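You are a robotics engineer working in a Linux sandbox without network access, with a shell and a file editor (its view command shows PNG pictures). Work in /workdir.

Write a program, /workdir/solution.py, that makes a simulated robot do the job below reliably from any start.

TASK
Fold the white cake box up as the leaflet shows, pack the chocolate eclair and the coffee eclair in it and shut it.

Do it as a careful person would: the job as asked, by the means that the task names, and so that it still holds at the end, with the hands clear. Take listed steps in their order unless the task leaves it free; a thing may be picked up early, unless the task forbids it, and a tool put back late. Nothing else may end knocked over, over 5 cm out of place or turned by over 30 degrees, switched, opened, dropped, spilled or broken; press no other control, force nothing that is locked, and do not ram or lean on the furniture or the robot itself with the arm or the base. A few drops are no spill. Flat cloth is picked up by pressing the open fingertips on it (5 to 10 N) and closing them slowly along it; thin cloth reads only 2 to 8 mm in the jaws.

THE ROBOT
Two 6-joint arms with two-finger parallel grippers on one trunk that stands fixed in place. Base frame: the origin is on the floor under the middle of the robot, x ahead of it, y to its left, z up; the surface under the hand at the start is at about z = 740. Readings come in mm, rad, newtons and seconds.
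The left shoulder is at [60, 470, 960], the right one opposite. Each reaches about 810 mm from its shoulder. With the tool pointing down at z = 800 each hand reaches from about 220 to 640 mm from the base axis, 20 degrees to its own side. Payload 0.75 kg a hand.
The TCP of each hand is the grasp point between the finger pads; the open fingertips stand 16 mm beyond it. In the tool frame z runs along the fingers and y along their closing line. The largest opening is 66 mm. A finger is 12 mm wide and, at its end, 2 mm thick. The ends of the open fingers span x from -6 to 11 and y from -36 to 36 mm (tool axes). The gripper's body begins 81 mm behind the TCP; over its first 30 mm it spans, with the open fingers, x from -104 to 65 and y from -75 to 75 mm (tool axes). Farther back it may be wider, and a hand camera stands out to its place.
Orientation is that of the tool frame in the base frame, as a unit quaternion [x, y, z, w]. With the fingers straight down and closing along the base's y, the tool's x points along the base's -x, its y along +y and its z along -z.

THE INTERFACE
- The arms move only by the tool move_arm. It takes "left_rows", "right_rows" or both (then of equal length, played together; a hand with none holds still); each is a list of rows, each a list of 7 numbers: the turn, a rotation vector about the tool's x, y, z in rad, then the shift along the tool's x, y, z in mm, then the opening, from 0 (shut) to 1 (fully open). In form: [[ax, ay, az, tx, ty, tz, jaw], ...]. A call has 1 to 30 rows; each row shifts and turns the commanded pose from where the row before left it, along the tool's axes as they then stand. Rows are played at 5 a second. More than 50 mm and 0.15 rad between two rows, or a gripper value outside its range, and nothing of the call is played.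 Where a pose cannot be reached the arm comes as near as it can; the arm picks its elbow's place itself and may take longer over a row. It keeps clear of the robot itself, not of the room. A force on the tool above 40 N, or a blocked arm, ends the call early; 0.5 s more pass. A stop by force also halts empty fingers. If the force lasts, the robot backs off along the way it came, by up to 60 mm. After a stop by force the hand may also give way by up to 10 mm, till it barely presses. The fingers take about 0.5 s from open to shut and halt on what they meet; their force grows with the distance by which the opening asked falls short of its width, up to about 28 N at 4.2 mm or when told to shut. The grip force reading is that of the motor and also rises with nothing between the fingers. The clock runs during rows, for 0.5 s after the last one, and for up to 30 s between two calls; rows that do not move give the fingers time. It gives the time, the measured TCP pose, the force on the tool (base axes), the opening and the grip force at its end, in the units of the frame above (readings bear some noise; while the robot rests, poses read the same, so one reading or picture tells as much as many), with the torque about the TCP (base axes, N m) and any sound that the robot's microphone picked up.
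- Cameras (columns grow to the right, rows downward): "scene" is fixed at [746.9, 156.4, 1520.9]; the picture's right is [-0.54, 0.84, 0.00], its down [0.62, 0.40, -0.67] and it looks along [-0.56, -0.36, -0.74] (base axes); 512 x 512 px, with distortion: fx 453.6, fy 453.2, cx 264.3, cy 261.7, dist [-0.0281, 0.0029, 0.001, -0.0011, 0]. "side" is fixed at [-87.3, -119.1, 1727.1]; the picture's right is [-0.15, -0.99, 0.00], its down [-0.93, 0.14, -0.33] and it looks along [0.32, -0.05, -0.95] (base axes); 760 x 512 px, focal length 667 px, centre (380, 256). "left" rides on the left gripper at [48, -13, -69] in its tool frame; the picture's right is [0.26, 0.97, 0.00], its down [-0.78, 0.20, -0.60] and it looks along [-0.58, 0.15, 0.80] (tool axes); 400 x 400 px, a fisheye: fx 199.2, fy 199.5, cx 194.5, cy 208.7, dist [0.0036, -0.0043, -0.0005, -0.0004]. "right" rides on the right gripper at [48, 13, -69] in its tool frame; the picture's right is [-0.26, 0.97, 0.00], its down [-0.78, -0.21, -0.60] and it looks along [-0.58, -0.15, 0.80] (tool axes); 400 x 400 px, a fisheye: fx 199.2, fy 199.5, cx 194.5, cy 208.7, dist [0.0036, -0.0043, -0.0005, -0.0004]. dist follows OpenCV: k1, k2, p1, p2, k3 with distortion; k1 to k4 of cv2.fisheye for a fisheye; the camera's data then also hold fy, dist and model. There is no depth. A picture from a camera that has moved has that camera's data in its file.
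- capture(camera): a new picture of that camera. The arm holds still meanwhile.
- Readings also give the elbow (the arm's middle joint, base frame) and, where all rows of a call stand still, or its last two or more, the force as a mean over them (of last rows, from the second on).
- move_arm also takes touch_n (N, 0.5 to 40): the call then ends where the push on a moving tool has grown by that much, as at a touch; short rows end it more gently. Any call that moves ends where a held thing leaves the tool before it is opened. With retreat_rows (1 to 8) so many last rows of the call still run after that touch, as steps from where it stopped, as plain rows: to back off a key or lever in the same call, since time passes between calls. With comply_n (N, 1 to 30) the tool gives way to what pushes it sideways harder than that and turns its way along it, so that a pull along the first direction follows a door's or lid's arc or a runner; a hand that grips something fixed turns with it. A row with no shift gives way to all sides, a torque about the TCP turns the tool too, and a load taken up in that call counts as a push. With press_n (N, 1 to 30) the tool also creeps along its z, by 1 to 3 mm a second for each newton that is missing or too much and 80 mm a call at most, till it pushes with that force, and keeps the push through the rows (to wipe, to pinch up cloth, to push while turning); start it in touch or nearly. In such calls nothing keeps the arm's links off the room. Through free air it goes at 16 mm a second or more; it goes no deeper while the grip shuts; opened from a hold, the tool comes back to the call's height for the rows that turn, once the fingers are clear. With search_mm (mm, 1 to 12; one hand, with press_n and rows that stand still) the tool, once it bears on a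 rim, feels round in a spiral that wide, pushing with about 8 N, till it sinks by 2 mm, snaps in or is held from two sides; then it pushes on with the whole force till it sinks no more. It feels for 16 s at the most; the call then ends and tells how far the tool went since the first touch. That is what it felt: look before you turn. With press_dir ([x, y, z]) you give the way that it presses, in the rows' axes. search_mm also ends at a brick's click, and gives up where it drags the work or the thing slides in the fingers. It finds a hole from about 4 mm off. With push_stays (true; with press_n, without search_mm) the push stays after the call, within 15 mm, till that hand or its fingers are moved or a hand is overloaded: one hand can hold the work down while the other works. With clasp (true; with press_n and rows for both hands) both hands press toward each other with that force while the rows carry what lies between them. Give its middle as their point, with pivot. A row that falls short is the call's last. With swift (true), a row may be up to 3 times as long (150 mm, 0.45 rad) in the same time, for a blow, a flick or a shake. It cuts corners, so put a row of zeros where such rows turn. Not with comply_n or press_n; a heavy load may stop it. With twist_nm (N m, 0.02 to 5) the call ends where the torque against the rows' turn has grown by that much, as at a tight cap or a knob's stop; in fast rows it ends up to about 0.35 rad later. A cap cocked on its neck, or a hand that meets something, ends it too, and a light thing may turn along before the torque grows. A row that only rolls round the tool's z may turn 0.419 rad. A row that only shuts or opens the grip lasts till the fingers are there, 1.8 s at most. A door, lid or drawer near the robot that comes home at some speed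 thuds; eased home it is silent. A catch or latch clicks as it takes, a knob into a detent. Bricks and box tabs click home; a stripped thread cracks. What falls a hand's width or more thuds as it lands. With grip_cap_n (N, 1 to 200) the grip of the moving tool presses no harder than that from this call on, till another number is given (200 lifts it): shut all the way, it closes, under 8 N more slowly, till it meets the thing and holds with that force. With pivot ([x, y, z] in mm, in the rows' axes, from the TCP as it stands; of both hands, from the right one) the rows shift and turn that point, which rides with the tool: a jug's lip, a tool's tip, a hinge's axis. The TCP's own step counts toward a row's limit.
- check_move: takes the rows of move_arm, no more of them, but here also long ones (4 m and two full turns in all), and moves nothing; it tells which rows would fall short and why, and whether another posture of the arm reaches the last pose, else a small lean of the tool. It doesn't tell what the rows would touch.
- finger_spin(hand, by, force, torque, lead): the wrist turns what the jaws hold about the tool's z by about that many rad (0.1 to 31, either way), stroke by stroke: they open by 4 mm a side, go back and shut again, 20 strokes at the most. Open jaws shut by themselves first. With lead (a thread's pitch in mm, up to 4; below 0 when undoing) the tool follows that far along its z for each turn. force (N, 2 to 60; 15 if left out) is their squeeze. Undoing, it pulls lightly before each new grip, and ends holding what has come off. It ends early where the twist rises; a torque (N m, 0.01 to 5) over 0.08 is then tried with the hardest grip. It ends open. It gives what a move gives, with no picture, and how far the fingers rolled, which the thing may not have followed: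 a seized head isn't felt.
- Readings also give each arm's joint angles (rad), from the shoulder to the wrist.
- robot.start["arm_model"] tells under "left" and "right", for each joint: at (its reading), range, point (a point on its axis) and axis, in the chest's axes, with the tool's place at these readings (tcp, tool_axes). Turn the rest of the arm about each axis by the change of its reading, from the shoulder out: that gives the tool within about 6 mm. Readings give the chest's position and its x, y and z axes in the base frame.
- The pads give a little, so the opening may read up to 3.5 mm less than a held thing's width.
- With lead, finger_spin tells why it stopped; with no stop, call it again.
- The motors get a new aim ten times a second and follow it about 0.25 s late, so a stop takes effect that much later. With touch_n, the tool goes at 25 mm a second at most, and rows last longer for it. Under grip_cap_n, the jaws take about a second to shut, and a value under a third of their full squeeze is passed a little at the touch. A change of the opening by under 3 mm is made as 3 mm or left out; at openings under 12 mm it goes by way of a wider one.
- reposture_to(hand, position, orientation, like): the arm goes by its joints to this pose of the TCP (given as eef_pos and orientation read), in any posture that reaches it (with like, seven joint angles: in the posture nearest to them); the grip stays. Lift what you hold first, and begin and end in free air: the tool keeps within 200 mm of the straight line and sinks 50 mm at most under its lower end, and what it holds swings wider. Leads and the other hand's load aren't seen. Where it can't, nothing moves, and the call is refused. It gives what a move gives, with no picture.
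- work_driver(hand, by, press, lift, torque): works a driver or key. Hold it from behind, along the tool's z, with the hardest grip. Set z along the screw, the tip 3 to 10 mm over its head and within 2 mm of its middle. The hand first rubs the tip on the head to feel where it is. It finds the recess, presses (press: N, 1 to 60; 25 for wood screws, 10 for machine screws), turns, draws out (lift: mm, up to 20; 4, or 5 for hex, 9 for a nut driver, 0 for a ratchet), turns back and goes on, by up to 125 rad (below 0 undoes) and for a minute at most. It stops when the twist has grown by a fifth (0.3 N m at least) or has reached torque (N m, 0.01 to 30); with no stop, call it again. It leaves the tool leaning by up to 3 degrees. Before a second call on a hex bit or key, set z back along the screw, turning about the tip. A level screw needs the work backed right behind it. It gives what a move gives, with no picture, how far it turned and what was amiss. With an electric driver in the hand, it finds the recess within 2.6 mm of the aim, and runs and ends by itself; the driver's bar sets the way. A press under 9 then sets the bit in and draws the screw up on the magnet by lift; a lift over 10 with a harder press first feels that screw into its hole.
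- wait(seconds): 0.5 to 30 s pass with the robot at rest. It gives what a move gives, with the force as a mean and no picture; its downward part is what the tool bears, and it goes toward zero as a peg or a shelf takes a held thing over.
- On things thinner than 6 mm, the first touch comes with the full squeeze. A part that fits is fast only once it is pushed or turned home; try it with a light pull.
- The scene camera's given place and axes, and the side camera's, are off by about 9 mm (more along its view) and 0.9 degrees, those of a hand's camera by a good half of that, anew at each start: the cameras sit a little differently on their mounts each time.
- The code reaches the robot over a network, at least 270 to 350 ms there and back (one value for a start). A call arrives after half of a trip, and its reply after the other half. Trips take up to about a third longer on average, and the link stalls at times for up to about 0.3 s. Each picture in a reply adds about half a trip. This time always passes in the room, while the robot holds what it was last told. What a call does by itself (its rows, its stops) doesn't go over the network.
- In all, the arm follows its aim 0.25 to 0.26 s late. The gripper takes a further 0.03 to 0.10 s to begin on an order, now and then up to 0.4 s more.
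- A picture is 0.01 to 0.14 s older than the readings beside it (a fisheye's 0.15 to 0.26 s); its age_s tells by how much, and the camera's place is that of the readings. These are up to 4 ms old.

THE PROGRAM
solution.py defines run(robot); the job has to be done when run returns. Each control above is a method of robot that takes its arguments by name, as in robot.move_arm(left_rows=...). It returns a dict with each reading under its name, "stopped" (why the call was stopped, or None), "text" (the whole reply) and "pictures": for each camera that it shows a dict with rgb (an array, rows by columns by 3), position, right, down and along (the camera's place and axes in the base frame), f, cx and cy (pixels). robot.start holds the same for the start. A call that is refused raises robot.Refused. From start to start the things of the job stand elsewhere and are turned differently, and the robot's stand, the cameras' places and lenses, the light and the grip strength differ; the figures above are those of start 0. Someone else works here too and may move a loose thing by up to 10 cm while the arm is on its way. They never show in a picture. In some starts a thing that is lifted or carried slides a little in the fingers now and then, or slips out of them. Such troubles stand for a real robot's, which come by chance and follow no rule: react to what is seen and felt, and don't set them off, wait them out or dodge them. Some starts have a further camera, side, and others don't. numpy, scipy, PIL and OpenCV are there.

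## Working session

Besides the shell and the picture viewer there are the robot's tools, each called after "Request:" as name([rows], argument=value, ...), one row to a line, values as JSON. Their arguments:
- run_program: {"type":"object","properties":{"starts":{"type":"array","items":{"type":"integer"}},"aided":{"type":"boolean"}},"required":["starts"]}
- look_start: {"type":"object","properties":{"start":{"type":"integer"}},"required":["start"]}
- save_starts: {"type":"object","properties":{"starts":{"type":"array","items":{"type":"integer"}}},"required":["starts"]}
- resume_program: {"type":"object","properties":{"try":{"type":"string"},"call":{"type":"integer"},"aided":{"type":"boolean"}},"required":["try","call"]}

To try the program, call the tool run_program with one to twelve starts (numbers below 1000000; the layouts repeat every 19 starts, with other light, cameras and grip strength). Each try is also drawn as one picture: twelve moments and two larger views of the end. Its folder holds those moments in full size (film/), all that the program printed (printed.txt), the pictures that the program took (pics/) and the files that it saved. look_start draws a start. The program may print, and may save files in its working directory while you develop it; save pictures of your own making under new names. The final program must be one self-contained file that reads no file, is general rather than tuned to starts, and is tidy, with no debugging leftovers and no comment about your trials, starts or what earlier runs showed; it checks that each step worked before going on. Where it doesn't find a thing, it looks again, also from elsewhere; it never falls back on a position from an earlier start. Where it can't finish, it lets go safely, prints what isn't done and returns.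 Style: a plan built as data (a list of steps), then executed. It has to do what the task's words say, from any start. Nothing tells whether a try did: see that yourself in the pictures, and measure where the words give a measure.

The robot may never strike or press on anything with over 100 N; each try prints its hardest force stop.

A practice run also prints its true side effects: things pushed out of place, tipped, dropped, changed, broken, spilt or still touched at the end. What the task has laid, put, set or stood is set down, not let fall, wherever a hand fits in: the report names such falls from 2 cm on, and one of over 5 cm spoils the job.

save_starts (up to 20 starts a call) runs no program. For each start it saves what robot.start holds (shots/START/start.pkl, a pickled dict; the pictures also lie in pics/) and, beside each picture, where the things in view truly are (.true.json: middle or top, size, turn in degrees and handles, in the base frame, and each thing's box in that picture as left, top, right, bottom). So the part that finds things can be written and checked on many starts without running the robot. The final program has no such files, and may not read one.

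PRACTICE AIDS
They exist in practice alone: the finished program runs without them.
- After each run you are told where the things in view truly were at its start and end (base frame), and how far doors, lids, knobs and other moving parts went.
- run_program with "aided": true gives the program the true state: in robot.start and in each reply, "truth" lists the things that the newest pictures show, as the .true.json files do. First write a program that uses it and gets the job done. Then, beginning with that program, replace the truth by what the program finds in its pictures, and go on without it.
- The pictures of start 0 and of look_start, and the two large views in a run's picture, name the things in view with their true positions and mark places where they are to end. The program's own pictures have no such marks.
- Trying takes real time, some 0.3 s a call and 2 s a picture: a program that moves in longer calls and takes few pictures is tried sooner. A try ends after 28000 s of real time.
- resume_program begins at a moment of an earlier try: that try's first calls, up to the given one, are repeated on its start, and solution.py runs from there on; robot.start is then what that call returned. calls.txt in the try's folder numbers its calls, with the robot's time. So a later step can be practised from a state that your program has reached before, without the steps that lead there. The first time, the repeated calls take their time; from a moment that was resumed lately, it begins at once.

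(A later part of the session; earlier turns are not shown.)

```bash
cd /workdir/dev; cat model.py see.py
```

```text
# ---------------------------------------------------------------- the box

# The flat blank in the box frame: u across (away from the robot), v toward the front wall, z up.
BOARD = 3.0
HALF_PANELS = {
    # name: (parent, hinge point, hinge axis, outline of the half at u > 0)
    "base": (None, None, None, [(0, 86.6), (81.5, 86.6), (81.5, -86.6), (0, -86.6)]),
    "front": ("base", (0, 86.6), X, [(0, 135.6), (81.5, 135.6), (81.5, 86.6), (0, 86.6)]),
    "top": ("front", (0, 135.6), X, [(0, 142.3), (79, 142.3), (79, 135.6), (0, 135.6)]),
    "inner": ("top", (0, 142.3), X, [(0, 188.5), (27, 188.5), (29, 192), (61, 192), (63, 188.5),
                                     (76.3, 188.5), (79, 142.3), (0, 142.3)]),
    "back": ("base", (0, -86.6), -X, [(0, -86.6), (81.5, -86.6), (81.5, -135.5), (0, -135.5)]),
    "lid": ("back", (0, -135.5), -X, [(0, -135.5), (77.2, -135.5), (77.2, -299.1), (0, -299.1)]),
    "flap": ("lid", (0, -299.1), -X, [(0, -299.1), (72, -299.1), (60, -339), (0, -339)]),
}
PAIRED_PANELS = {
    "side": ("base", (81.5, 0), -Y, [(81.5, 83.3), (130.5, 83.3), (130.5, -83.3), (81.5, -83.3)]),
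    "front ear": ("side", (0, 83.3), X, [(84.5, 83.3), (84.5, 142), (118, 142), (129, 122), (129, 83.3)]),
    "back ear": ("side", (0, -83.3), -X, [(84.5, -83.3), (129, -83.3), (129, -119), (118, -139.5),
                                          (84.5, -139.5)]),
    "wing": ("lid", (77.2, 0), -Y, [(77.2, -142), (87, -146), (97, -156), (108, -171), (117, -187),
                                    (117, -277), (77.2, -292)]),
}
SIDES = {"far": 1, "near": -1}


def build_panels():
    panels = {}
    for name, (parent, point, axis, half) in HALF_PANELS.items():
        panels[name] = (parent, point, axis, np.array(half[1:-1] + [(-u, v) for u, v in half[-2:0:-1]], float))
    for side, sign in SIDES.items():
        for name, (parent, point, axis, outline) in PAIRED_PANELS.items():
            panels[f"{side} {name}"] = (f"{side} side" if parent == "side" else parent, (point[0] * sign, point[1]),
                                        axis * [1, sign, 1], np.array(outline[::sign], float) * [sign, 1])
    return panels


PANELS = build_panels()


def panel_poses(angles):
    """For each panel, where its flat points get to (box frame) at these crease angles in degrees."""
    poses = {}
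    for name, (parent, point, axis, _) in PANELS.items():
        if parent is None:
            poses[name] = np.eye(4)
        else:
            R, c = rot(axis * np.radians(angles.get(name, 0.0))), np.array([*point, BOARD / 2])
            poses[name] = poses[parent] @ pose(R, c - R @ c)
    return poses


def along_outline(corners, step):
    """Points round a polygon, its corners among them, and the outline's direction at each."""
    points, ways = [], []
    for a, b in zip(corners, np.roll(corners, -1, 0)):
        count = max(1, round(np.linalg.norm(b - a) / step))
        points += [a + (b - a) * k / count for k in range(count)]
        ways += [unit(b - a)] * count
    return np.array(points), np.array(ways)


def build_rim():
    """Points on the rims of all flat panels: for each its panel, the point and the rim's direction."""
    names, points, ways = [], [], []
    for name, (_, _, _, outline) in PANELS.items():
        p, w = along_outline(np.column_stack([outline, np.zeros(len(outline))]), 7.0)
        names, points, ways = names + [name] * len(p), points + [p], ways + [w]
    return np.array(names), np.concatenate(points), np.concatenate(ways)


RIM_PANEL, RIM, RIM_WAY = build_rim()
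RIM_INDEX = np.array([list(PANELS).index(name) for name in RIM_PANEL])


def with_children(names):
    """These panels and all that hang on them."""
    names = set(names)
    for name, (parent, *_) in PANELS.items():
        if parent in names:
            names.add(name)
    return names


def rim_poses(place, angles):
    """For each rim point, the pose of its panel in the base frame."""
    return (on_table(place) @ np.array(list(panel_poses(angles).values())))[RIM_INDEX]


def carried(poses, points):
    return np.einsum("nij,nj->ni", poses[:, :3, :3], points) + poses[:, :3, 3]


class Box:
    """The box as it is believed to be: its place on the table, and its creases' angles with their doubts."""

    def __init__(self, place):
        self.place = np.array(place, float)
        self.angles = {name: 0.0 for name in PANELS if name != "base"}
        self.doubts = dict.fromkeys(self.angles, 0.0)

    def expect(self, name, angle, doubt):
        self.angles[name], self.doubts[name] = float(angle), doubt

    def rim(self):
        return carried(rim_poses(self.place, self.angles), RIM)

    def polygons(self, names, angles=None):
        """Both faces of these panels, in the base frame."""
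        poses = rim_poses(self.place, angles or self.angles)
        faces = [carried(poses, RIM + Z * z) for z in (0, BOARD)]
        return [face[RIM_PANEL == name] for name in names for face in faces]


# ---------------------------------------------------------------- seeing


def ramp(x, low, high):
    return np.clip((x - low) / (high - low), 0, 1)


def sample(image, pixels):
    return cv2.remap(image, pixels[..., 0].astype("f4"), pixels[..., 1].astype("f4"), cv2.INTER_LINEAR)


def best_step(strength, offsets):
    """Place and height of each row's peak, to a fraction of a sample."""
    k = np.clip(strength.argmax(1), 1, strength.shape[1] - 2)
    a, b, c = (strength[np.arange(len(k)), k + d] for d in (-1, 0, 1))
    shift = np.clip(0.5 * (a - c) / np.minimum(a - 2 * b + c, -1e-6), -1, 1)
    return offsets[k] + shift * (offsets[1] - offsets[0]), b


def edge_normals(picture, T, points, ways):
    """Pixels of edge points, and the unit normals of the edges in the picture."""
    px = project(picture, apply(T, points))
    t = project(picture, apply(T, points + ways)) - px
    return px, t[:, ::-1] * [1, -1] / np.maximum(np.linalg.norm(t, axis=1, keepdims=True), 1e-9)


def solve(residuals, x, steps, rounds):
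    """Gauss-Newton with difference quotients; returns the estimate and its information matrix."""
    for _ in range(rounds):
        r = residuals(x)
        J = np.column_stack([(residuals(x + e * step) - r) / step for e, step in zip(np.eye(len(x)), steps)])
        H = J.T @ J
        x = x - np.linalg.solve(H + 1e-9 * np.eye(len(x)), J.T @ r)
    return x, H


TWIST_STEPS = np.array([1e-4] * 3 + [1e-2] * 3)
WORK_AREA = np.array(list(product(range(270, 560, 8), range(-600, 380, 8), [TABLE])), float)


class View:
    """A picture, its camera's pose and how well that is known (rad, mm), and what each pixel seems to be.

    white is 1 on board, -1 on wood and 0 where it is too dark to tell; pastry is 1 on an eclair."""

    def __init__(self, picture, camera, doubt):
        self.picture, self.T, self.doubt = picture, inv(camera), np.repeat(doubt, 3)
        red, _, blue = cv2.split(cv2.GaussianBlur(picture["rgb"].astype("f4"), (0, 0), 0.7))
        tint = np.log((blue + 10) / (red + 10))
        table = self.pixels(WORK_AREA)[None]
        level = max(float(np.percentile(sample(red, table), 96)), 60.0)
        light = red / level
        wood, board = tint_levels(np.sort(sample(tint, table)[sample(light, table) > 0.5]))
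        white = 2 * ramp(tint, 0.7 * wood + 0.3 * board, 0.25 * wood + 0.75 * board) - 1
        self.white = (white * np.where(white > 0, ramp(light, 0.35, 0.55), ramp(light, 0.15, 0.3))).astype("f4")
        self.contrast = ((blue - np.exp((wood + board) / 2) * red) / level).astype("f4")
        icing = (1 - ramp(light, 0.35, 0.55)) * ramp(-tint, -board + 0.12, -board + 0.3)
        self.pastry = np.maximum(ramp(-tint, -wood + 0.12, -wood + 0.4), icing).astype("f4")

    def pixels(self, points):
        return project(self.picture, apply(self.T, points))

    def shows(self, px):
        height, width = self.white.shape
        return (px.min(1) > 3) & (px[:, 0] < width - 4) & (px[:, 1] < height - 4) & (
            np.hypot(px[:, 0] - self.picture["cx"], px[:, 1] - self.picture["cy"]) < 1.03 * self.picture["f"])

    def cover(self, polygons):
        """The pixels that polygons in the base frame cover."""
        mask = np.zeros(self.white.shape, "u1")
        for polygon in polygons:
            cv2.fillPoly(mask, [np.round(self.pixels(polygon) * 8).astype("i4")], 1, shift=3)
        return mask


def tint_levels(tints):
    """The tints of wood and of board, from the sorted tints of the table's lit pixels."""
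    if len(tints) < 20:
        return -0.58, -0.14
    count = np.arange(1, len(tints))
    low = np.cumsum(tints)[:-1] / count
    high = (tints.sum() - low * count) / count[::-1]
    split = np.argmax(count * count[::-1] * (high - low) ** 2) + 1
    wood, board = np.median(tints[:split]), np.median(tints[split:])
    if board - wood < 0.25 or board < -0.38:
        wood = np.median(tints)
        board = wood + 0.42
    return wood, board


def search(layers, centre, reach, step, rounds=2):
    """The place on the table (x, y, yaw) at which a pattern scores best, and that score.

    Each layer is a view, an image of it, the pattern's points and their weights."""
    centre, reach, step = (np.array(a, float) for a in (centre, reach, step))
    for _ in range(rounds):
        xs, ys, yaws = (c + s * np.arange(-round(r / s), round(r / s) + 1) for c, r, s in zip(centre, reach, step))
        spots = np.array(list(product(xs, ys, [TABLE])))
        scores = np.array([sum(sample(image, view.pixels(spots[:, None] + points @ turn_z(yaw).T)) @ weights
                               for view, image, points, weights in layers) for yaw in yaws])
        i, j = np.unravel_index(scores.argmax(), scores.shape)
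        centre, reach, step = np.array([*spots[j, :2], yaws[i]]), step, step / 3
    return centre, scores.max()


def silhouette(view, box, skip=()):
    """The rim points that the view should show against the table.

    For each: its index, the point on the flat blank, its pixel and the outward normal in the picture."""
    poses = rim_poses(box.place, box.angles)
    mask = view.cover(box.polygons(set(PANELS) - set(skip))).astype("f4")
    middle = RIM + 2 * RIM_WAY
    low, normal = edge_normals(view.picture, view.T, carried(poses, middle), carried(poses, RIM_WAY) - poses[:, :3, 3])
    high = view.pixels(carried(poses, middle + Z * BOARD))
    parts = []
    for n in (normal, -normal):
        upper = ((high - low) * n).sum(1) > 0
        px = np.where(upper[:, None], high, low)
        covered = sample(mask, px[:, None] + n[:, None] * np.array([2.2, 4.0])[None, :, None]).max(1) > 0.3
        keep = np.flatnonzero(~covered & view.shows(px) & ~np.isin(RIM_PANEL, list(skip)))
        parts.append((keep, (middle + np.outer(upper, Z * BOARD))[keep], px[keep], n[keep]))
    return [np.concatenate(part) for part in zip(*parts)]


def find_edges(view, px, normal, reach):
    """Along each normal, how far off the step from board to wood lies, and whether there is one."""
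    s = np.arange(-reach - 2.5, reach + 2.6, 0.5)
    grid = px[:, None] + normal[:, None] * s[None, :, None]
    white, contrast = sample(view.white, grid), sample(view.contrast, grid)
    valid = ramp(white[:, :-10], 0, 0.5) * ramp(-white[:, 10:], 0, 0.5)
    strength = (contrast[:, 3:-7] - contrast[:, 7:-3]) * valid * np.exp(-0.5 * (s[5:-5] / reach) ** 2)
    offset, height = best_step(strength, s[5:-5])
    return offset, height > 0.025


def box_pattern(view, box, skip, margin):
    """A layer for the search: points so many millimetres inside and outside the box's silhouette."""
    index, points, px, normal = (a[::2] for a in silhouette(view, box, skip))
    distance = np.linalg.norm(apply(view.T, carried(rim_poses(box.place, box.angles)[index], points)), axis=1)[:, None]
    step = normal * np.maximum(margin * view.picture["f"] / distance, 2.0)
    pairs = np.concatenate([rays(view.picture, px + sign * step) * distance for sign in (-1, 1)])
    return view, view.white, apply(inv(view.T @ on_table(box.place)), pairs), np.repeat([1.0, -1.0], len(px))


def shift_box(views, box, reach, turn, skip=()):
    """Searches for the box around its believed place, so far (mm) and so much turned (degrees)."""
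    step = float(np.clip(reach / 8, 4, 14))
    layers = [box_pattern(view, box, skip, step * 0.7 + 2) for view in views if len(silhouette(view, box, skip)[0]) > 8]
    if layers:
        box.place = search(layers, box.place, (reach, reach, turn), (step, step, step / 3))[0]


def fit_box(views, box, reaches, skip=(), play=(10.0, 10.0, 4.0)):
    """Fits the box's place and angles and the views' poses to the edges seen.

    Returns the information on the last view's twist."""
    names = [name for name, doubt in box.doubts.items() if doubt > 0 and name not in skip]
    first = 3 + len(names)
    start = np.r_[box.place, [box.angles[name] for name in names], np.zeros(6 * len(views))]
    spread = np.concatenate([play, [box.doubts[name] for name in names]] + [view.doubt for view in views])
    steps = np.r_[[1e-2] * first, np.tile(TWIST_STEPS, len(views))]
    seats, x = [view.T for view in views], start

    def misses(x):
        poses = rim_poses(x[:3], {**box.angles, **dict(zip(names, x[3:]))})
        return np.concatenate([((project(view.picture, apply(twist(turn) @ seat, carried(poses[index], points)))
                                 - target) * normal).sum(1) for view, seat, turn, (index, points, target, normal)
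                               in zip(views, seats, x[first:].reshape(-1, 6), edges)])

    for reach in reaches:
        edges = []
        for view in views:
            index, points, px, normal = silhouette(view, box, skip)
            offset, found = find_edges(view, px, normal, reach) if len(px) else (np.zeros(0), np.zeros(0, bool))
            edges.append([a[found] for a in (index, points, px + normal * offset[:, None], normal)])
        for _ in range(2):
            weight = 1 / (1 + (misses(x) / max(0.8, reach / 3)) ** 2) / max(1.0, reach / 3)
            x, H = solve(lambda x: np.r_[misses(x) * weight, (x - start) / spread], x, steps, 1)
        box.place = x[:3]
        box.angles.update(zip(names, x[3:first]))
        for view, seat, turn in zip(views, seats, x[first:].reshape(-1, 6)):
            view.T = twist(turn) @ seat
    return H[-6:, -6:]


def scan_crease(views, box, name):
    """Sets a crease to the angle at which the panels on it cover the most board and the least wood."""
    moving = with_children([name])
    expected, doubt = box.angles[name], box.doubts[name]
    angles = np.arange(max(0.0, expected - 3 * doubt), min(135.0, expected + 3 * doubt), 3.0)
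    scores = -40 * ((angles - expected) / doubt) ** 2
    for view in views:
        area = (np.linalg.norm(inv(view.T)[:3, 3] - on_table(box.place)[:3, 3]) / view.picture["f"]) ** 2
        free = view.white * (1 - view.cover(box.polygons(set(PANELS) - moving)))
        scores += [min(area, 2.0) * (free * view.cover(box.polygons(moving, {**box.angles, name: angle}))).sum()
                   for angle in angles]
    box.angles[name] = angles[scores.argmax()]


def agreement(views, box):
    """How many silhouette points the views bear out, and how many they speak against."""
    good = bad = 0
    for view in views:
        _, _, px, normal = silhouette(view, box)
        if len(px):
            inside, outside = sample(view.white, px[:, None] + normal[:, None] * np.array([[-2.5], [2.5]])).T
            good += int(((inside > 0.3) & (outside < -0.3)).sum())
            bad += int(((inside < -0.5) | (outside > 0.5)).sum())
    return good, bad


def track_box(views, box, watch=(), reach=24.0):
    """Brings the belief about the box up to date; the watched creases may be far from what is expected."""
    skip = with_children(watch)
    shift_box(views, box, reach, reach / 4, skip)
    fit_box(views, box, (8, 4), skip)
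    for name in list(watch) * min(2, len(watch)):
        scan_crease(views, box, name)
    fit_box(views, box, (6, 3, 2))
    good, bad = agreement(views, box)
    return good > 60 and bad < 0.45 * good


LEAFLET_HALF, LEAFLET_LEAN, LEAFLET_TOP = 210.0, 0.415, 265.0
TRAY_HALF = np.array([85.0, 70.0])


def leaflet_points(ys, zs, back=0.0):
    return np.array([[LEAFLET_LEAN * z + back, y, z] for y, z in product(ys, zs)])


def prism_faces(place, section, half):
    """The faces of a prism along y, given by its section in x and z, in the base frame."""
    ends = [np.array([(x, y, z) for x, z in section], float) for y in (-half, half)]
    faces = ends + [np.array([ends[0][k - 1], ends[0][k], ends[1][k], ends[1][k - 1]]) for k in range(len(section))]
    return [apply(on_table(place), along_outline(face, 30.0)[0]) for face in faces]


def leaflet_faces(place):
    top = (LEAFLET_LEAN * LEAFLET_TOP - 4, LEAFLET_TOP + 8)
    return prism_faces(place, [(-6, 0), top, (200, 0)], LEAFLET_HALF + 8)


def tray_faces(place):
    x = TRAY_HALF[0] + 6
    return prism_faces(place, [(-x, 0), (-x, 12), (x, 12), (x, 0)], TRAY_HALF[1] + 6)


def find_leaflet(views, box):
    """The place of the middle of the leaflet's foot, searched for beyond the blank."""
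    across, up = np.linspace(-200, 200, 21), np.linspace(15, 150, 7)
    inside = np.concatenate([leaflet_points(across, [9]), leaflet_points([-202, 202], up)])
    outside = np.concatenate([leaflet_points(across, [0], -9), leaflet_points([-220, 220], up)])
    weights = np.repeat([1.0, -1.0], len(inside))
    layers = [(view, view.white * (1 - view.cover(box.polygons(PANELS))), np.concatenate([inside, outside]), weights)
              for view in views if inv(view.T)[0, 3] < box.place[0] + 140]
    return search(layers, (box.place[0] + 220, box.place[1], 0), (110, 240, 27), (10, 16, 3))


def eclair_pattern():
    """Points on an eclair and round it, and their weights."""
    length = np.linspace(-42, 42, 8)
    on = [(x, y, 16) for x, y in product((-12, -5, 5, 12), length)] + [(x, y, 14) for x, y in product((-7, 0, 7), (-48, 48))]
    off = [(x, y, 12) for x, y in product((-27, -21, 21, 27), length)] + [(x, y, 12) for x, y in product((-9, 0, 9), (-59, 59))]
    return np.array(on + off, float), np.repeat([1.0, -1.0], len(on)) / len(on)


ECLAIR_PATTERN = eclair_pattern()


def find_tray(views, box):
    """The tray's place, searched for beside the blank: no wood within its rim, two eclairs, and wood all round."""
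    rim = along_outline(np.array([[-1, -1, 0], [1, -1, 0], [1, 1, 0], [-1, 1, 0]]) * [*TRAY_HALF, 0], 25.0)[0]
    points = np.concatenate([rim * [0.88, 0.87, 0] + 4 * Z, rim * [1.14, 1.17, 0]])
    weights = np.repeat([0.5, -0.5], len(rim)) / len(rim)
    pair = np.concatenate([ECLAIR_PATTERN[0][::3] + X * x for x in (-38, 38)]), np.tile(ECLAIR_PATTERN[1][::3], 2)
    layers = [layer for view in views for layer in ((view, np.minimum(view.white + 1, 1), points, weights),
                                                    (view, view.pastry, *pair))]
    place, score = search(layers, (400, box.place[1] + 400, 0), (180, 170, 84), (12, 12, 12), 3)
    return place, score / len(views)


def find_eclair(views, centre, reach, others=()):
    """The place of the most eclair-like thing near a point, other than those at given places, and how like it is."""
    layers = []
    for view in views:
        taken = [apply(on_table(other), [[-22, -58, 14], [22, -58, 14], [22, 58, 14], [-22, 58, 14]]) for other in others]
        layers.append((view, view.pastry * (1 - view.cover(taken)), *ECLAIR_PATTERN))
    place, score = search(layers, (centre[0], centre[1], 0), (*reach, 84), (8, 8, 12), 3)
    return place, score / len(views)
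```

```bash
cd /workdir/dev; cat job.py plan.py
```

```text
# ---------------------------------------------------------------- the workplace

PARK = {"left": pose(down(), [280, 470, 1000]), "right": pose(down(), [280, -470, 1000])}
LOOKOUTS = [PARK, {"left": pose(down(-40), [300, 250, 1020]), "right": pose(down(30), [300, -260, 1020])},
            {"left": pose(down(-90), [400, 330, 1040]), "right": pose(down(90), [380, -480, 1040])}]
# Views of the flat blank: the point looked at, the hand's yaw and lean, and the camera's distance.
CALIBRATION_VIEWS = {
    "right": [((60, -30), 0, (-25, 10), 290), ((20, -20), 50, (-10, 10), 300), ((20, -110), -40, (-15, 10), 250),
              ((0, -120), 90, (0, 25), 250), ((70, -90), 0, (10, 0), 200), ((20, 70), -80, (0, 10), 250)],
    "left": [((0, 110), -90, (0, -5), 290), ((20, 90), -45, (-10, -20), 260), ((0, 110), -125, (10, -10), 270),
             ((0, 70), -90, (15, -30), 230), ((40, 110), -10, (-10, -25), 240), ((0, 30), 60, (0, -25), 250)]}
# Outermost points of a hand, from its fingertips: fingers, rail, the two cameras and the wrist.
HAND_POINTS = np.array([(x, sign * y, z) for sign in (1, -1) for x, y, z in [
    (0, 26, 0), (-21, 43, -45), (14, 43, -45), (-28, 75, -97), (28, 75, -97), (-60, 24, -97), (-85, 24, -97),
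    (-108, 24, -97), (61, 28, -82), (-108, 24, -140), (-45, 45, -230), (45, 45, -230)]], float)
USUAL_PLACE = np.array([385.0, -190.0, 0.0])
HOVER = 115.0
UNSURE = 8.0


def lack(margin, wanted):
    """0 with the wanted margin to spare, 1 with none, and more beyond."""
    return (max(0.0, wanted - margin) / wanted) ** 2


class Bench(Rig):
    """The robot at the table, with what it knows of the box, the leaflet and the tray."""

    def __init__(self, robot):
        super().__init__(robot)
        self.fixed = {name: camera_pose(picture) for name, picture in robot.start["pictures"].items()
                      if name not in HANDS}
        self.box = self.leaflet = self.tray = self.holder = self.seen_from = None
        self.calibrated, self.packed = False, []

    # Looking

    def view(self, camera, doubt=None):
        picture = self.call("capture", camera=camera)["pictures"][camera]
        if camera in HANDS:
            view = View(picture, self.arms[camera].camera(), doubt or (0.003, 1.0))
        else:
            view = View(picture, self.fixed[camera], doubt or (0.002, 2.0))
        if self.leaflet is not None:
            view.white *= 1 - view.cover(leaflet_faces(self.leaflet))
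        if self.tray is not None:
            view.white *= 1 - view.cover(tray_faces(self.tray))
        return view

    def observe(self, *hands):
        """Updates the belief about the box from these hands' cameras and the fixed ones."""
        views = [self.view(camera) for camera in (*hands, *self.fixed)]
        watch = [name for name, doubt in self.box.doubts.items() if doubt >= UNSURE]
        for reach in (24.0, 130.0):
            box = deepcopy(self.box)
            if track_box([copy(view) for view in views], box, watch, reach):
                box.doubts = {name: min(doubt, 3.0) for name, doubt in box.doubts.items()}
                self.box = box
                return views
        raise Blocked("the box is not where it was expected")

    def inspect(self, hand, T, gap=None):
        """Hovers over a pose in the box frame and looks at the box from there."""
        arm = self.arms[hand]
        for _ in range(3):
            goal = arm.within_reach(self.world(at_height(T, self.headroom(hand))))
            distance, angle = apart(goal, arm.aim)
            if self.seen_from == hand and distance < 20 and angle < 0.3:
                return
            self.travel(hand, goal, gap, self.headroom(hand), rest=3)
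            self.observe(hand)
            self.seen_from = hand

    # Moving in the box frame

    def world(self, stop):
        B = on_table(self.box.place)
        return (B @ stop[0], stop[1]) if isinstance(stop, tuple) else B @ stop

    def where(self, hand):
        return inv(on_table(self.box.place)) @ self.arms[hand].aim

    def move(self, hand, *stops, **options):
        self.seen_from = None
        self.go(hand, *map(self.world, stops), **options)

    def trace(self, hand, course, **options):
        self.seen_from = None
        self.play({hand: [self.world(goal) for goal in course]}, **options)

    def bear(self, hand, force, rest=None):
        """Sets the hand's push (box frame), and lets it build up or fade for so many rows."""
        self.arms[hand].push = turn_z(self.box.place[2]) @ force
        if rest:
            self.go(hand, self.arms[hand].aim, rest=rest)

    def headroom(self, hand):
        """How high the fingertips travel; the right hand's way leads over the lid."""
        if self.box is None or hand == "left":
            return HOVER
        return max(HOVER, self.box.rim()[:, 2].max() - TABLE + 45)

    def park(self, hand):
        if self.holder and self.holder[0] == hand:
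            self.bear(hand, 0 * Z, rest=2)
            self.holder = None
        if apart(self.arms[hand].aim, PARK[hand])[0] > 15 or self.arms[hand].adrift:
            self.travel(hand, PARK[hand], SPAN, self.headroom(hand))

    def hold(self, holder):
        """Pins the box's floor to the table with the open fingertips of one hand; None lets it go."""
        if self.holder is holder:
            return
        if self.holder:
            self.park(self.holder[0])
        if holder:
            hand, T = holder
            self.park(other(hand))
            self.inspect(hand, T, 50)
            self.move(hand, (at_height(T, 13), 50), step=18, rest=0)
            self.move(hand, T, step=4, rest=0)
            self.holder = holder
            self.bear(hand, -19 * Z, rest=3)

    def back_off(self):
        """Takes the pushes off, opens the jaws a little and draws both hands away."""
        self.holder = None
        for hand, arm in self.arms.items():
            arm.push, arm.trim = 0 * Z, np.zeros(6)
            if arm.aim[2, 3] < TABLE + self.headroom(hand) - 5:
                here = arm.within_reach(arm.tip())
                self.go(hand, (here, min(SPAN, arm.width + 12)), rest=4)
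                self.go(hand, arm.within_reach(here @ pose(p=[0, 0, -50])), step=12)
            self.park(hand)

    # Choosing where the box lies

    def room(self, points):
        """How far the nearest of the points stays from the leaflet and from the tray with its eclairs."""
        x, y, z = apply(inv(on_table(self.leaflet)), points).T
        board = np.max([LEAFLET_LEAN * z - x, np.abs(y) - LEAFLET_HALF, z - LEAFLET_TOP], 0)
        x, y, z = apply(inv(on_table(self.tray)), points).T
        tray = np.max([np.abs(x) - TRAY_HALF[0], np.abs(y) - TRAY_HALF[1], z - 27], 0)
        return board.min(), tray.min()

    def strain(self, hand, T):
        """How ill a pose suits an arm: by its reach, its joints' ranges, its own stand and its wrist's dead point."""
        arm = self.arms[hand]
        q, reach = arm.joints_for(T), REACH - np.linalg.norm(arm.stretch(T))
        if q is None:
            return 10 + max(0.0, -reach)
        C = forward(hand, q)
        stand = apply(C, [0, 0, -94])[0] - 238 - 20 * abs(C[0, 1]) + 0.4 * max(0.0, C[2, 3] - TABLE - 30)
        return max(lack(reach, 25), lack(stand, 16), lack(np.degrees(np.minimum(q - Q_LOW, Q_HIGH - q).min()) - 2, 8),
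                   0.8 * lack(np.degrees(abs(q[4])), 18))

    def trouble(self, place, poses, rim=np.zeros((1, 3))):
        """How ill a place of the box suits some poses of the hands and the box's rim (both in the box frame)."""
        B = on_table(place)
        points = np.concatenate([apply(B @ T, HAND_POINTS) for _, T in poses])
        parts = [self.strain(hand, B @ T) for hand, T in poses]
        parts += [lack(min(self.room(points)), 18), lack(min(self.room(apply(B, rim))) - 3, 14)]
        return max(parts) + 0.2 * np.mean(parts)

    def best_place(self, poses, next_poses, rim):
        def cost(place):
            now = self.trouble(place, poses, rim)
            usual = (((place - USUAL_PLACE) / [250, 300, 60]) ** 2).sum()
            return now + usual + 0.2 * (min(1.5, self.trouble(place, next_poses, rim)) if now < 2 else 1.5)

        places = np.array(list(product(range(345, 440, 15), range(-320, -90, 22), range(-24, 19, 6))), float)
        place = min(places, key=cost)
        return min(place + np.array(list(product((-6, 0, 6), (-9, 0, 9), (-2.5, 0, 2.5)))), key=cost)

    def make_room(self, poses, next_poses):
        """Moves the box, if the hands could not well take these poses where it lies."""
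        rim = apply(inv(on_table(self.box.place)), self.box.rim())[::3]
        if self.trouble(self.box.place, poses) < 0.45:
            return
        place = self.best_place(poses, next_poses or poses, rim)
        for _ in range(3):
            if self.trouble(self.box.place, poses) < max(0.45, self.trouble(place, poses) + 0.3):
                return
            self.hold(None)
            self.park("left")
            (self.carry if self.box.angles["far side"] > 70 else self.drag)(on_table(place))

    def drag(self, goal):
        """Slides the blank along the table under the fingertips."""
        grip = pose(down(), [0, -50, BOARD])
        self.inspect("right", grip, SPAN)
        self.move("right", (grip, SPAN), step=12, rest=0)
        self.bear("right", -12 * Z, rest=2)
        self.go("right", goal @ grip, step=8, turn=0.03, rest=2)
        self.box.place = place_of(self.arms["right"].tip() @ inv(grip))
        self.bear("right", 0 * Z, rest=1)
        self.inspect("right", grip)

    def carry(self, goal):
        """Slides the box along the table by its far side wall."""
        grip = pose(down(90), [82.5, 0, 28])
        self.inspect("right", grip, 30)
        self.move("right", (at_height(grip, 70), 30), rest=0)
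        self.move("right", grip, step=14)
        self.settle("right")
        self.move("right", (grip, 0), rest=4, grip_cap_n=20)
        self.go("right", goal @ grip, step=10, turn=0.04, rest=2)
        self.settle("right")
        self.box.place = place_of(self.arms["right"].tip() @ inv(grip))
        self.go("right", (goal @ grip, 30), rest=2)
        self.inspect("right", grip)


def other(hand):
    return HANDS[1 - HANDS.index(hand)]


# ---------------------------------------------------------------- finding the things and calibrating


def sight_blank(view, place, reach):
    """Finds the flat blank in one view: its place as seen, the camera in the box frame and the information on that."""
    box = Box(place)
    shift_box([view], box, reach, max(reach / 6, min(reach / 3, 12.0)))
    information = fit_box([view], box, (12, 6, 3, 2), play=(60.0, 60.0, 10.0))
    good, bad = agreement([view], box)
    if good > 60 and bad < 0.12 * good:
        return box.place, inv(view.T @ on_table(box.place)), information
    return None


def look_round(bench):
    """Finds the blank, the leaflet and the tray from afar; returns the fixed cameras' poses in the box frame."""
    for lookout in LOOKOUTS:
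        bench.box = bench.leaflet = bench.tray = None
        for hand in HANDS:
            bench.travel(hand, lookout[hand], SPAN, rest=3)
        views = {name: bench.view(name, (0.08, 20.0) if name in HANDS else (0.02, 10.0))
                 for name in (*bench.fixed, *HANDS)}
        sightings = {name: sight_blank(view, USUAL_PLACE, 230.0) for name, view in views.items()}
        sightings = {name: sighting for name, sighting in sightings.items() if sighting}
        if not sightings:
            continue
        bench.box = Box(next(iter(sightings.values()))[0])
        for name, (_, camera, _) in sightings.items():
            views[name].T = inv(on_table(bench.box.place) @ camera)
        seated = [views[name] for name in sightings]
        (bench.leaflet, leaflet), (bench.tray, tray) = find_leaflet(seated, bench.box), find_tray(seated, bench.box)
        if leaflet > 30 and tray > 0.25:
            return {name: sightings[name][1] for name in bench.fixed if name in sightings}
    raise Blocked("the blank, the leaflet or the tray is not in sight")


def calibration_pose(bench, hand, point, yaw, lean, distance):
    """The pose nearest to the wanted one that the arm takes easily, well clear of the leaflet."""
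    R, camera = down(yaw, lean), inv(TIP) @ MOUNT[hand]
    T = pose(R, apply(on_table(bench.box.place), [*point, 0]) - R @ apply(camera, Z * distance))
    T = at_height(T, max(T[2, 3], TABLE + 80))
    for shift in sorted(product(range(-180, 121, 12), range(-240, 241, 20), (0, 25, 50)), key=np.linalg.norm):
        if bench.strain(hand, shifted(T, shift)) < 0.3 and bench.room(apply(shifted(T, shift), HAND_POINTS))[0] > 45:
            return shifted(T, shift)
    return PARK[hand]


def survey(bench):
    """Finds the things, and calibrates both arms and all cameras on the flat blank."""
    fixed = look_round(bench)
    mounts, shots = {}, []
    for hand in HANDS[::-1]:
        for way in CALIBRATION_VIEWS[hand]:
            bench.travel(hand, calibration_pose(bench, hand, *way), SPAN, 75, rest=3)
            shots.append((hand, bench.arms[hand].q, bench.view(hand, (0.08, 20.0))))
        bench.park(hand)
        mounts[hand] = fit_mount(hand, [view.picture for name, _, view in shots if name == hand])
    arms, place = {hand: (np.zeros(6), MOUNT[hand] @ twist(mounts[hand][0])) for hand in HANDS}, bench.box.place
    for reach in (70.0, 24.0, 12.0):
        sightings = []
        for hand, q, view in shots:
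            view.T = inv(forward(hand, q + arms[hand][0]) @ arms[hand][1])
            sighting = sight_blank(view, place, reach)
            sightings += [(hand, q, *sighting[1:])] if sighting else []
        if len({hand for hand, *_ in sightings}) < 2:
            raise Blocked("a hand's camera did not see the blank")
        arms, place = calibrate(mounts, sightings, place)
    if min(sum(name == hand for name, *_ in sightings) for hand in HANDS) < 4:
        raise Blocked("a hand's camera saw too little of the blank")
    for hand, arm in bench.arms.items():
        arm.offsets, arm.mount = arms[hand]
        arm.rebase()
    change = on_table(place) @ inv(on_table(bench.box.place))
    bench.leaflet, bench.tray = (place_of(change @ on_table(thing)) for thing in (bench.leaflet, bench.tray))
    bench.fixed = {name: on_table(place) @ camera for name, camera in fixed.items()}
    bench.box = Box(place)
    bench.observe()
    if np.linalg.norm(bench.box.place - place) > 6:
        raise Blocked("the blank was moved meanwhile")
    bench.calibrated = True


# ---------------------------------------------------------------- the plan

# act(bench, attempt, *things) makes one attempt, and done(bench) judges it by what was last seen. poses are
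# those that the hands must be able to take (box frame); holder is the hand that pins the box down meanwhile.
Step = namedtuple("Step", "words act things done poses holder tries")


def at_least(**angles):
    return lambda bench: all(bench.box.angles[name.replace("_", " ")] >= angle for name, angle in angles.items())


def stands(name, angle):
    return lambda bench: bench.box.angles[name] >= angle


def holds(count):
    return lambda bench: len(bench.packed) >= count


def is_shut(bench):
    return bench.box.angles["back"] > 80 and bench.box.angles["back"] + bench.box.angles["lid"] > 174


def taking(hand, *goals):
    return [(hand, goal[0] if isinstance(goal, tuple) else goal) for goal in goals]


def build_plan():
    """The leaflet's steps in their order, with the packing before the last."""
    left_ahead = ("left", pose(down(90, (5, -35)), [0, 60, BOARD]))
    left_inside = ("left", pose(down(90, (5, -33)), [0, 22, BOARD]))
    right_upright = ("right", pose(down(90, (0, 15)), [0, -30, BOARD]))
    right_leaning = ("right", pose(down(-90, (0, 25)), [0, 3, BOARD]))
    sides = [Wall("far side", 81.5, 0, 0, 49, 90, 55), Wall("near side", -81.5, 0, 180, 49, -90, 55)]
    inner = Wall("top", 0, 135.6, 90, 53, -90, 32)
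    wings = [Wall("far wing", 77.2, -232, 0, 40, 90, 25), Wall("near wing", -77.2, -232, 180, 40, -90, 25)]
    flap = Wall("flap", 0, -299.1, -90, 40, 90, 12)
    back_ears = [Ear(f"{side} back ear", "right", (0, 10), 14) for side in SIDES]
    front_ears = [Ear("far front ear", "left", (12, -32), 25), Ear("near front ear", "left", (0, -30), 25)]

    rolling = (taking("left", on_inner(0, 60, 0), on_inner(45, 52, 0), scoop(150, 4), on_front(5), on_front(88))
               + taking("left", *[scoop(*key) for key in ROLL], PINCH) + taking("right", on_roll(60, 80, 54)))
    lifting = taking("right", on_flap(0, 59, 0), on_flap(48, 59, 0), from_behind(-330, 12),
                     *[behind_lid(*key) for key in BACK_UP[1:]])
    packing = taking("left", *[pose(down(90, (0, -24)), slot + 6 * Z) for slot in SLOTS])
    shutting = taking("left", BACKSTOP, shoehorn(69, 55)) + taking("right", behind_lid(42, 9, 50, 60, 18, 64), on_corner(84))
    finishing = lifting + packing + shutting

    return [
        Step("find the things and calibrate", lambda bench, _: survey(bench), (), lambda bench: bench.calibrated,
             [], None, 3),
        *[Step(f"stand the {wall.name} wall up", raise_wall, (wall,), stands(wall.name, 72), wall.poses(), None, 12)
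          for wall in sides],
        *[Step(f"fold the {ear.name} in", fold_ear, (ear,), stands(ear.name, 55), ear.poses(), holder, 3)
          for ears, holder in ((back_ears, left_ahead), (front_ears, right_upright)) for ear in ears],
        Step("lift the inner wall's edge", raise_wall, (inner,), stands("top", 54), inner.poses(), None, 14),
        Step("lift the front wall off the table", lift_front, (), stands("front", 15), rolling, right_leaning, 3),
        Step("roll the inner wall into its slots", roll_front, (), stands("front", 82), rolling, right_leaning, 3),
        *[Step(f"stand the lid's {wall.name} up", raise_wall, (wall,), stands(wall.name, 86), wall.poses(), None, 14)
          for wall in wings],
        Step("stand the lid's flap up", raise_wall, (flap,), stands("flap", 51), flap.poses(), None, 12),
        Step("set the back ears square", overfold_ears, (back_ears,), at_least(far_back_ear=80, near_back_ear=80),
             finishing, left_inside, 2),
        Step("lift the lid off the table", lift_lid, (),
             lambda bench: bench.box.angles["back"] + bench.box.angles["lid"] > 11, finishing, left_inside, 3),
        Step("raise the back wall", raise_back, (), stands("back", 30), finishing, left_inside, 3),
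        Step("pack the first eclair", pack_eclair, (), holds(1), packing, None, 5),
        Step("pack the second eclair", pack_eclair, (), holds(2), packing, None, 5),
        Step("shut the lid", shut_lid, (), is_shut, shutting, None, 3),
    ]


def needs(step):
    return step.poses + ([step.holder] if step.holder else [])


def perform(bench, step, following):
    """Attempts a step till it is seen to be done; False if it never is."""
    for attempt in range(step.tries):
        try:
            if step.poses:
                bench.make_room(needs(step), needs(following))
            bench.hold(step.holder)
            step.act(bench, attempt, *step.things)
        except Blocked as reason:
            print(f"{step.words}: {reason}")
            if not recover(bench):
                continue
        if step.done(bench):
            return True
    return False


def recover(bench):
    """Draws both hands clear and looks at the box afresh; False if that fails too."""
    for _ in range(3):
        try:
            bench.back_off()
            if bench.calibrated:
                bench.observe(*HANDS)
            return True
        except Blocked:
            pass
    return False


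def run(robot):
    bench, plan = Bench(robot), build_plan()
    for index, step in enumerate(plan):
        if not perform(bench, step, plan[min(index + 1, len(plan) - 1)]):
            recover(bench)
            print("Not done:", "; ".join(step.words for step in plan[index:]))
            return
    print("The box is folded, packed and shut.")
```

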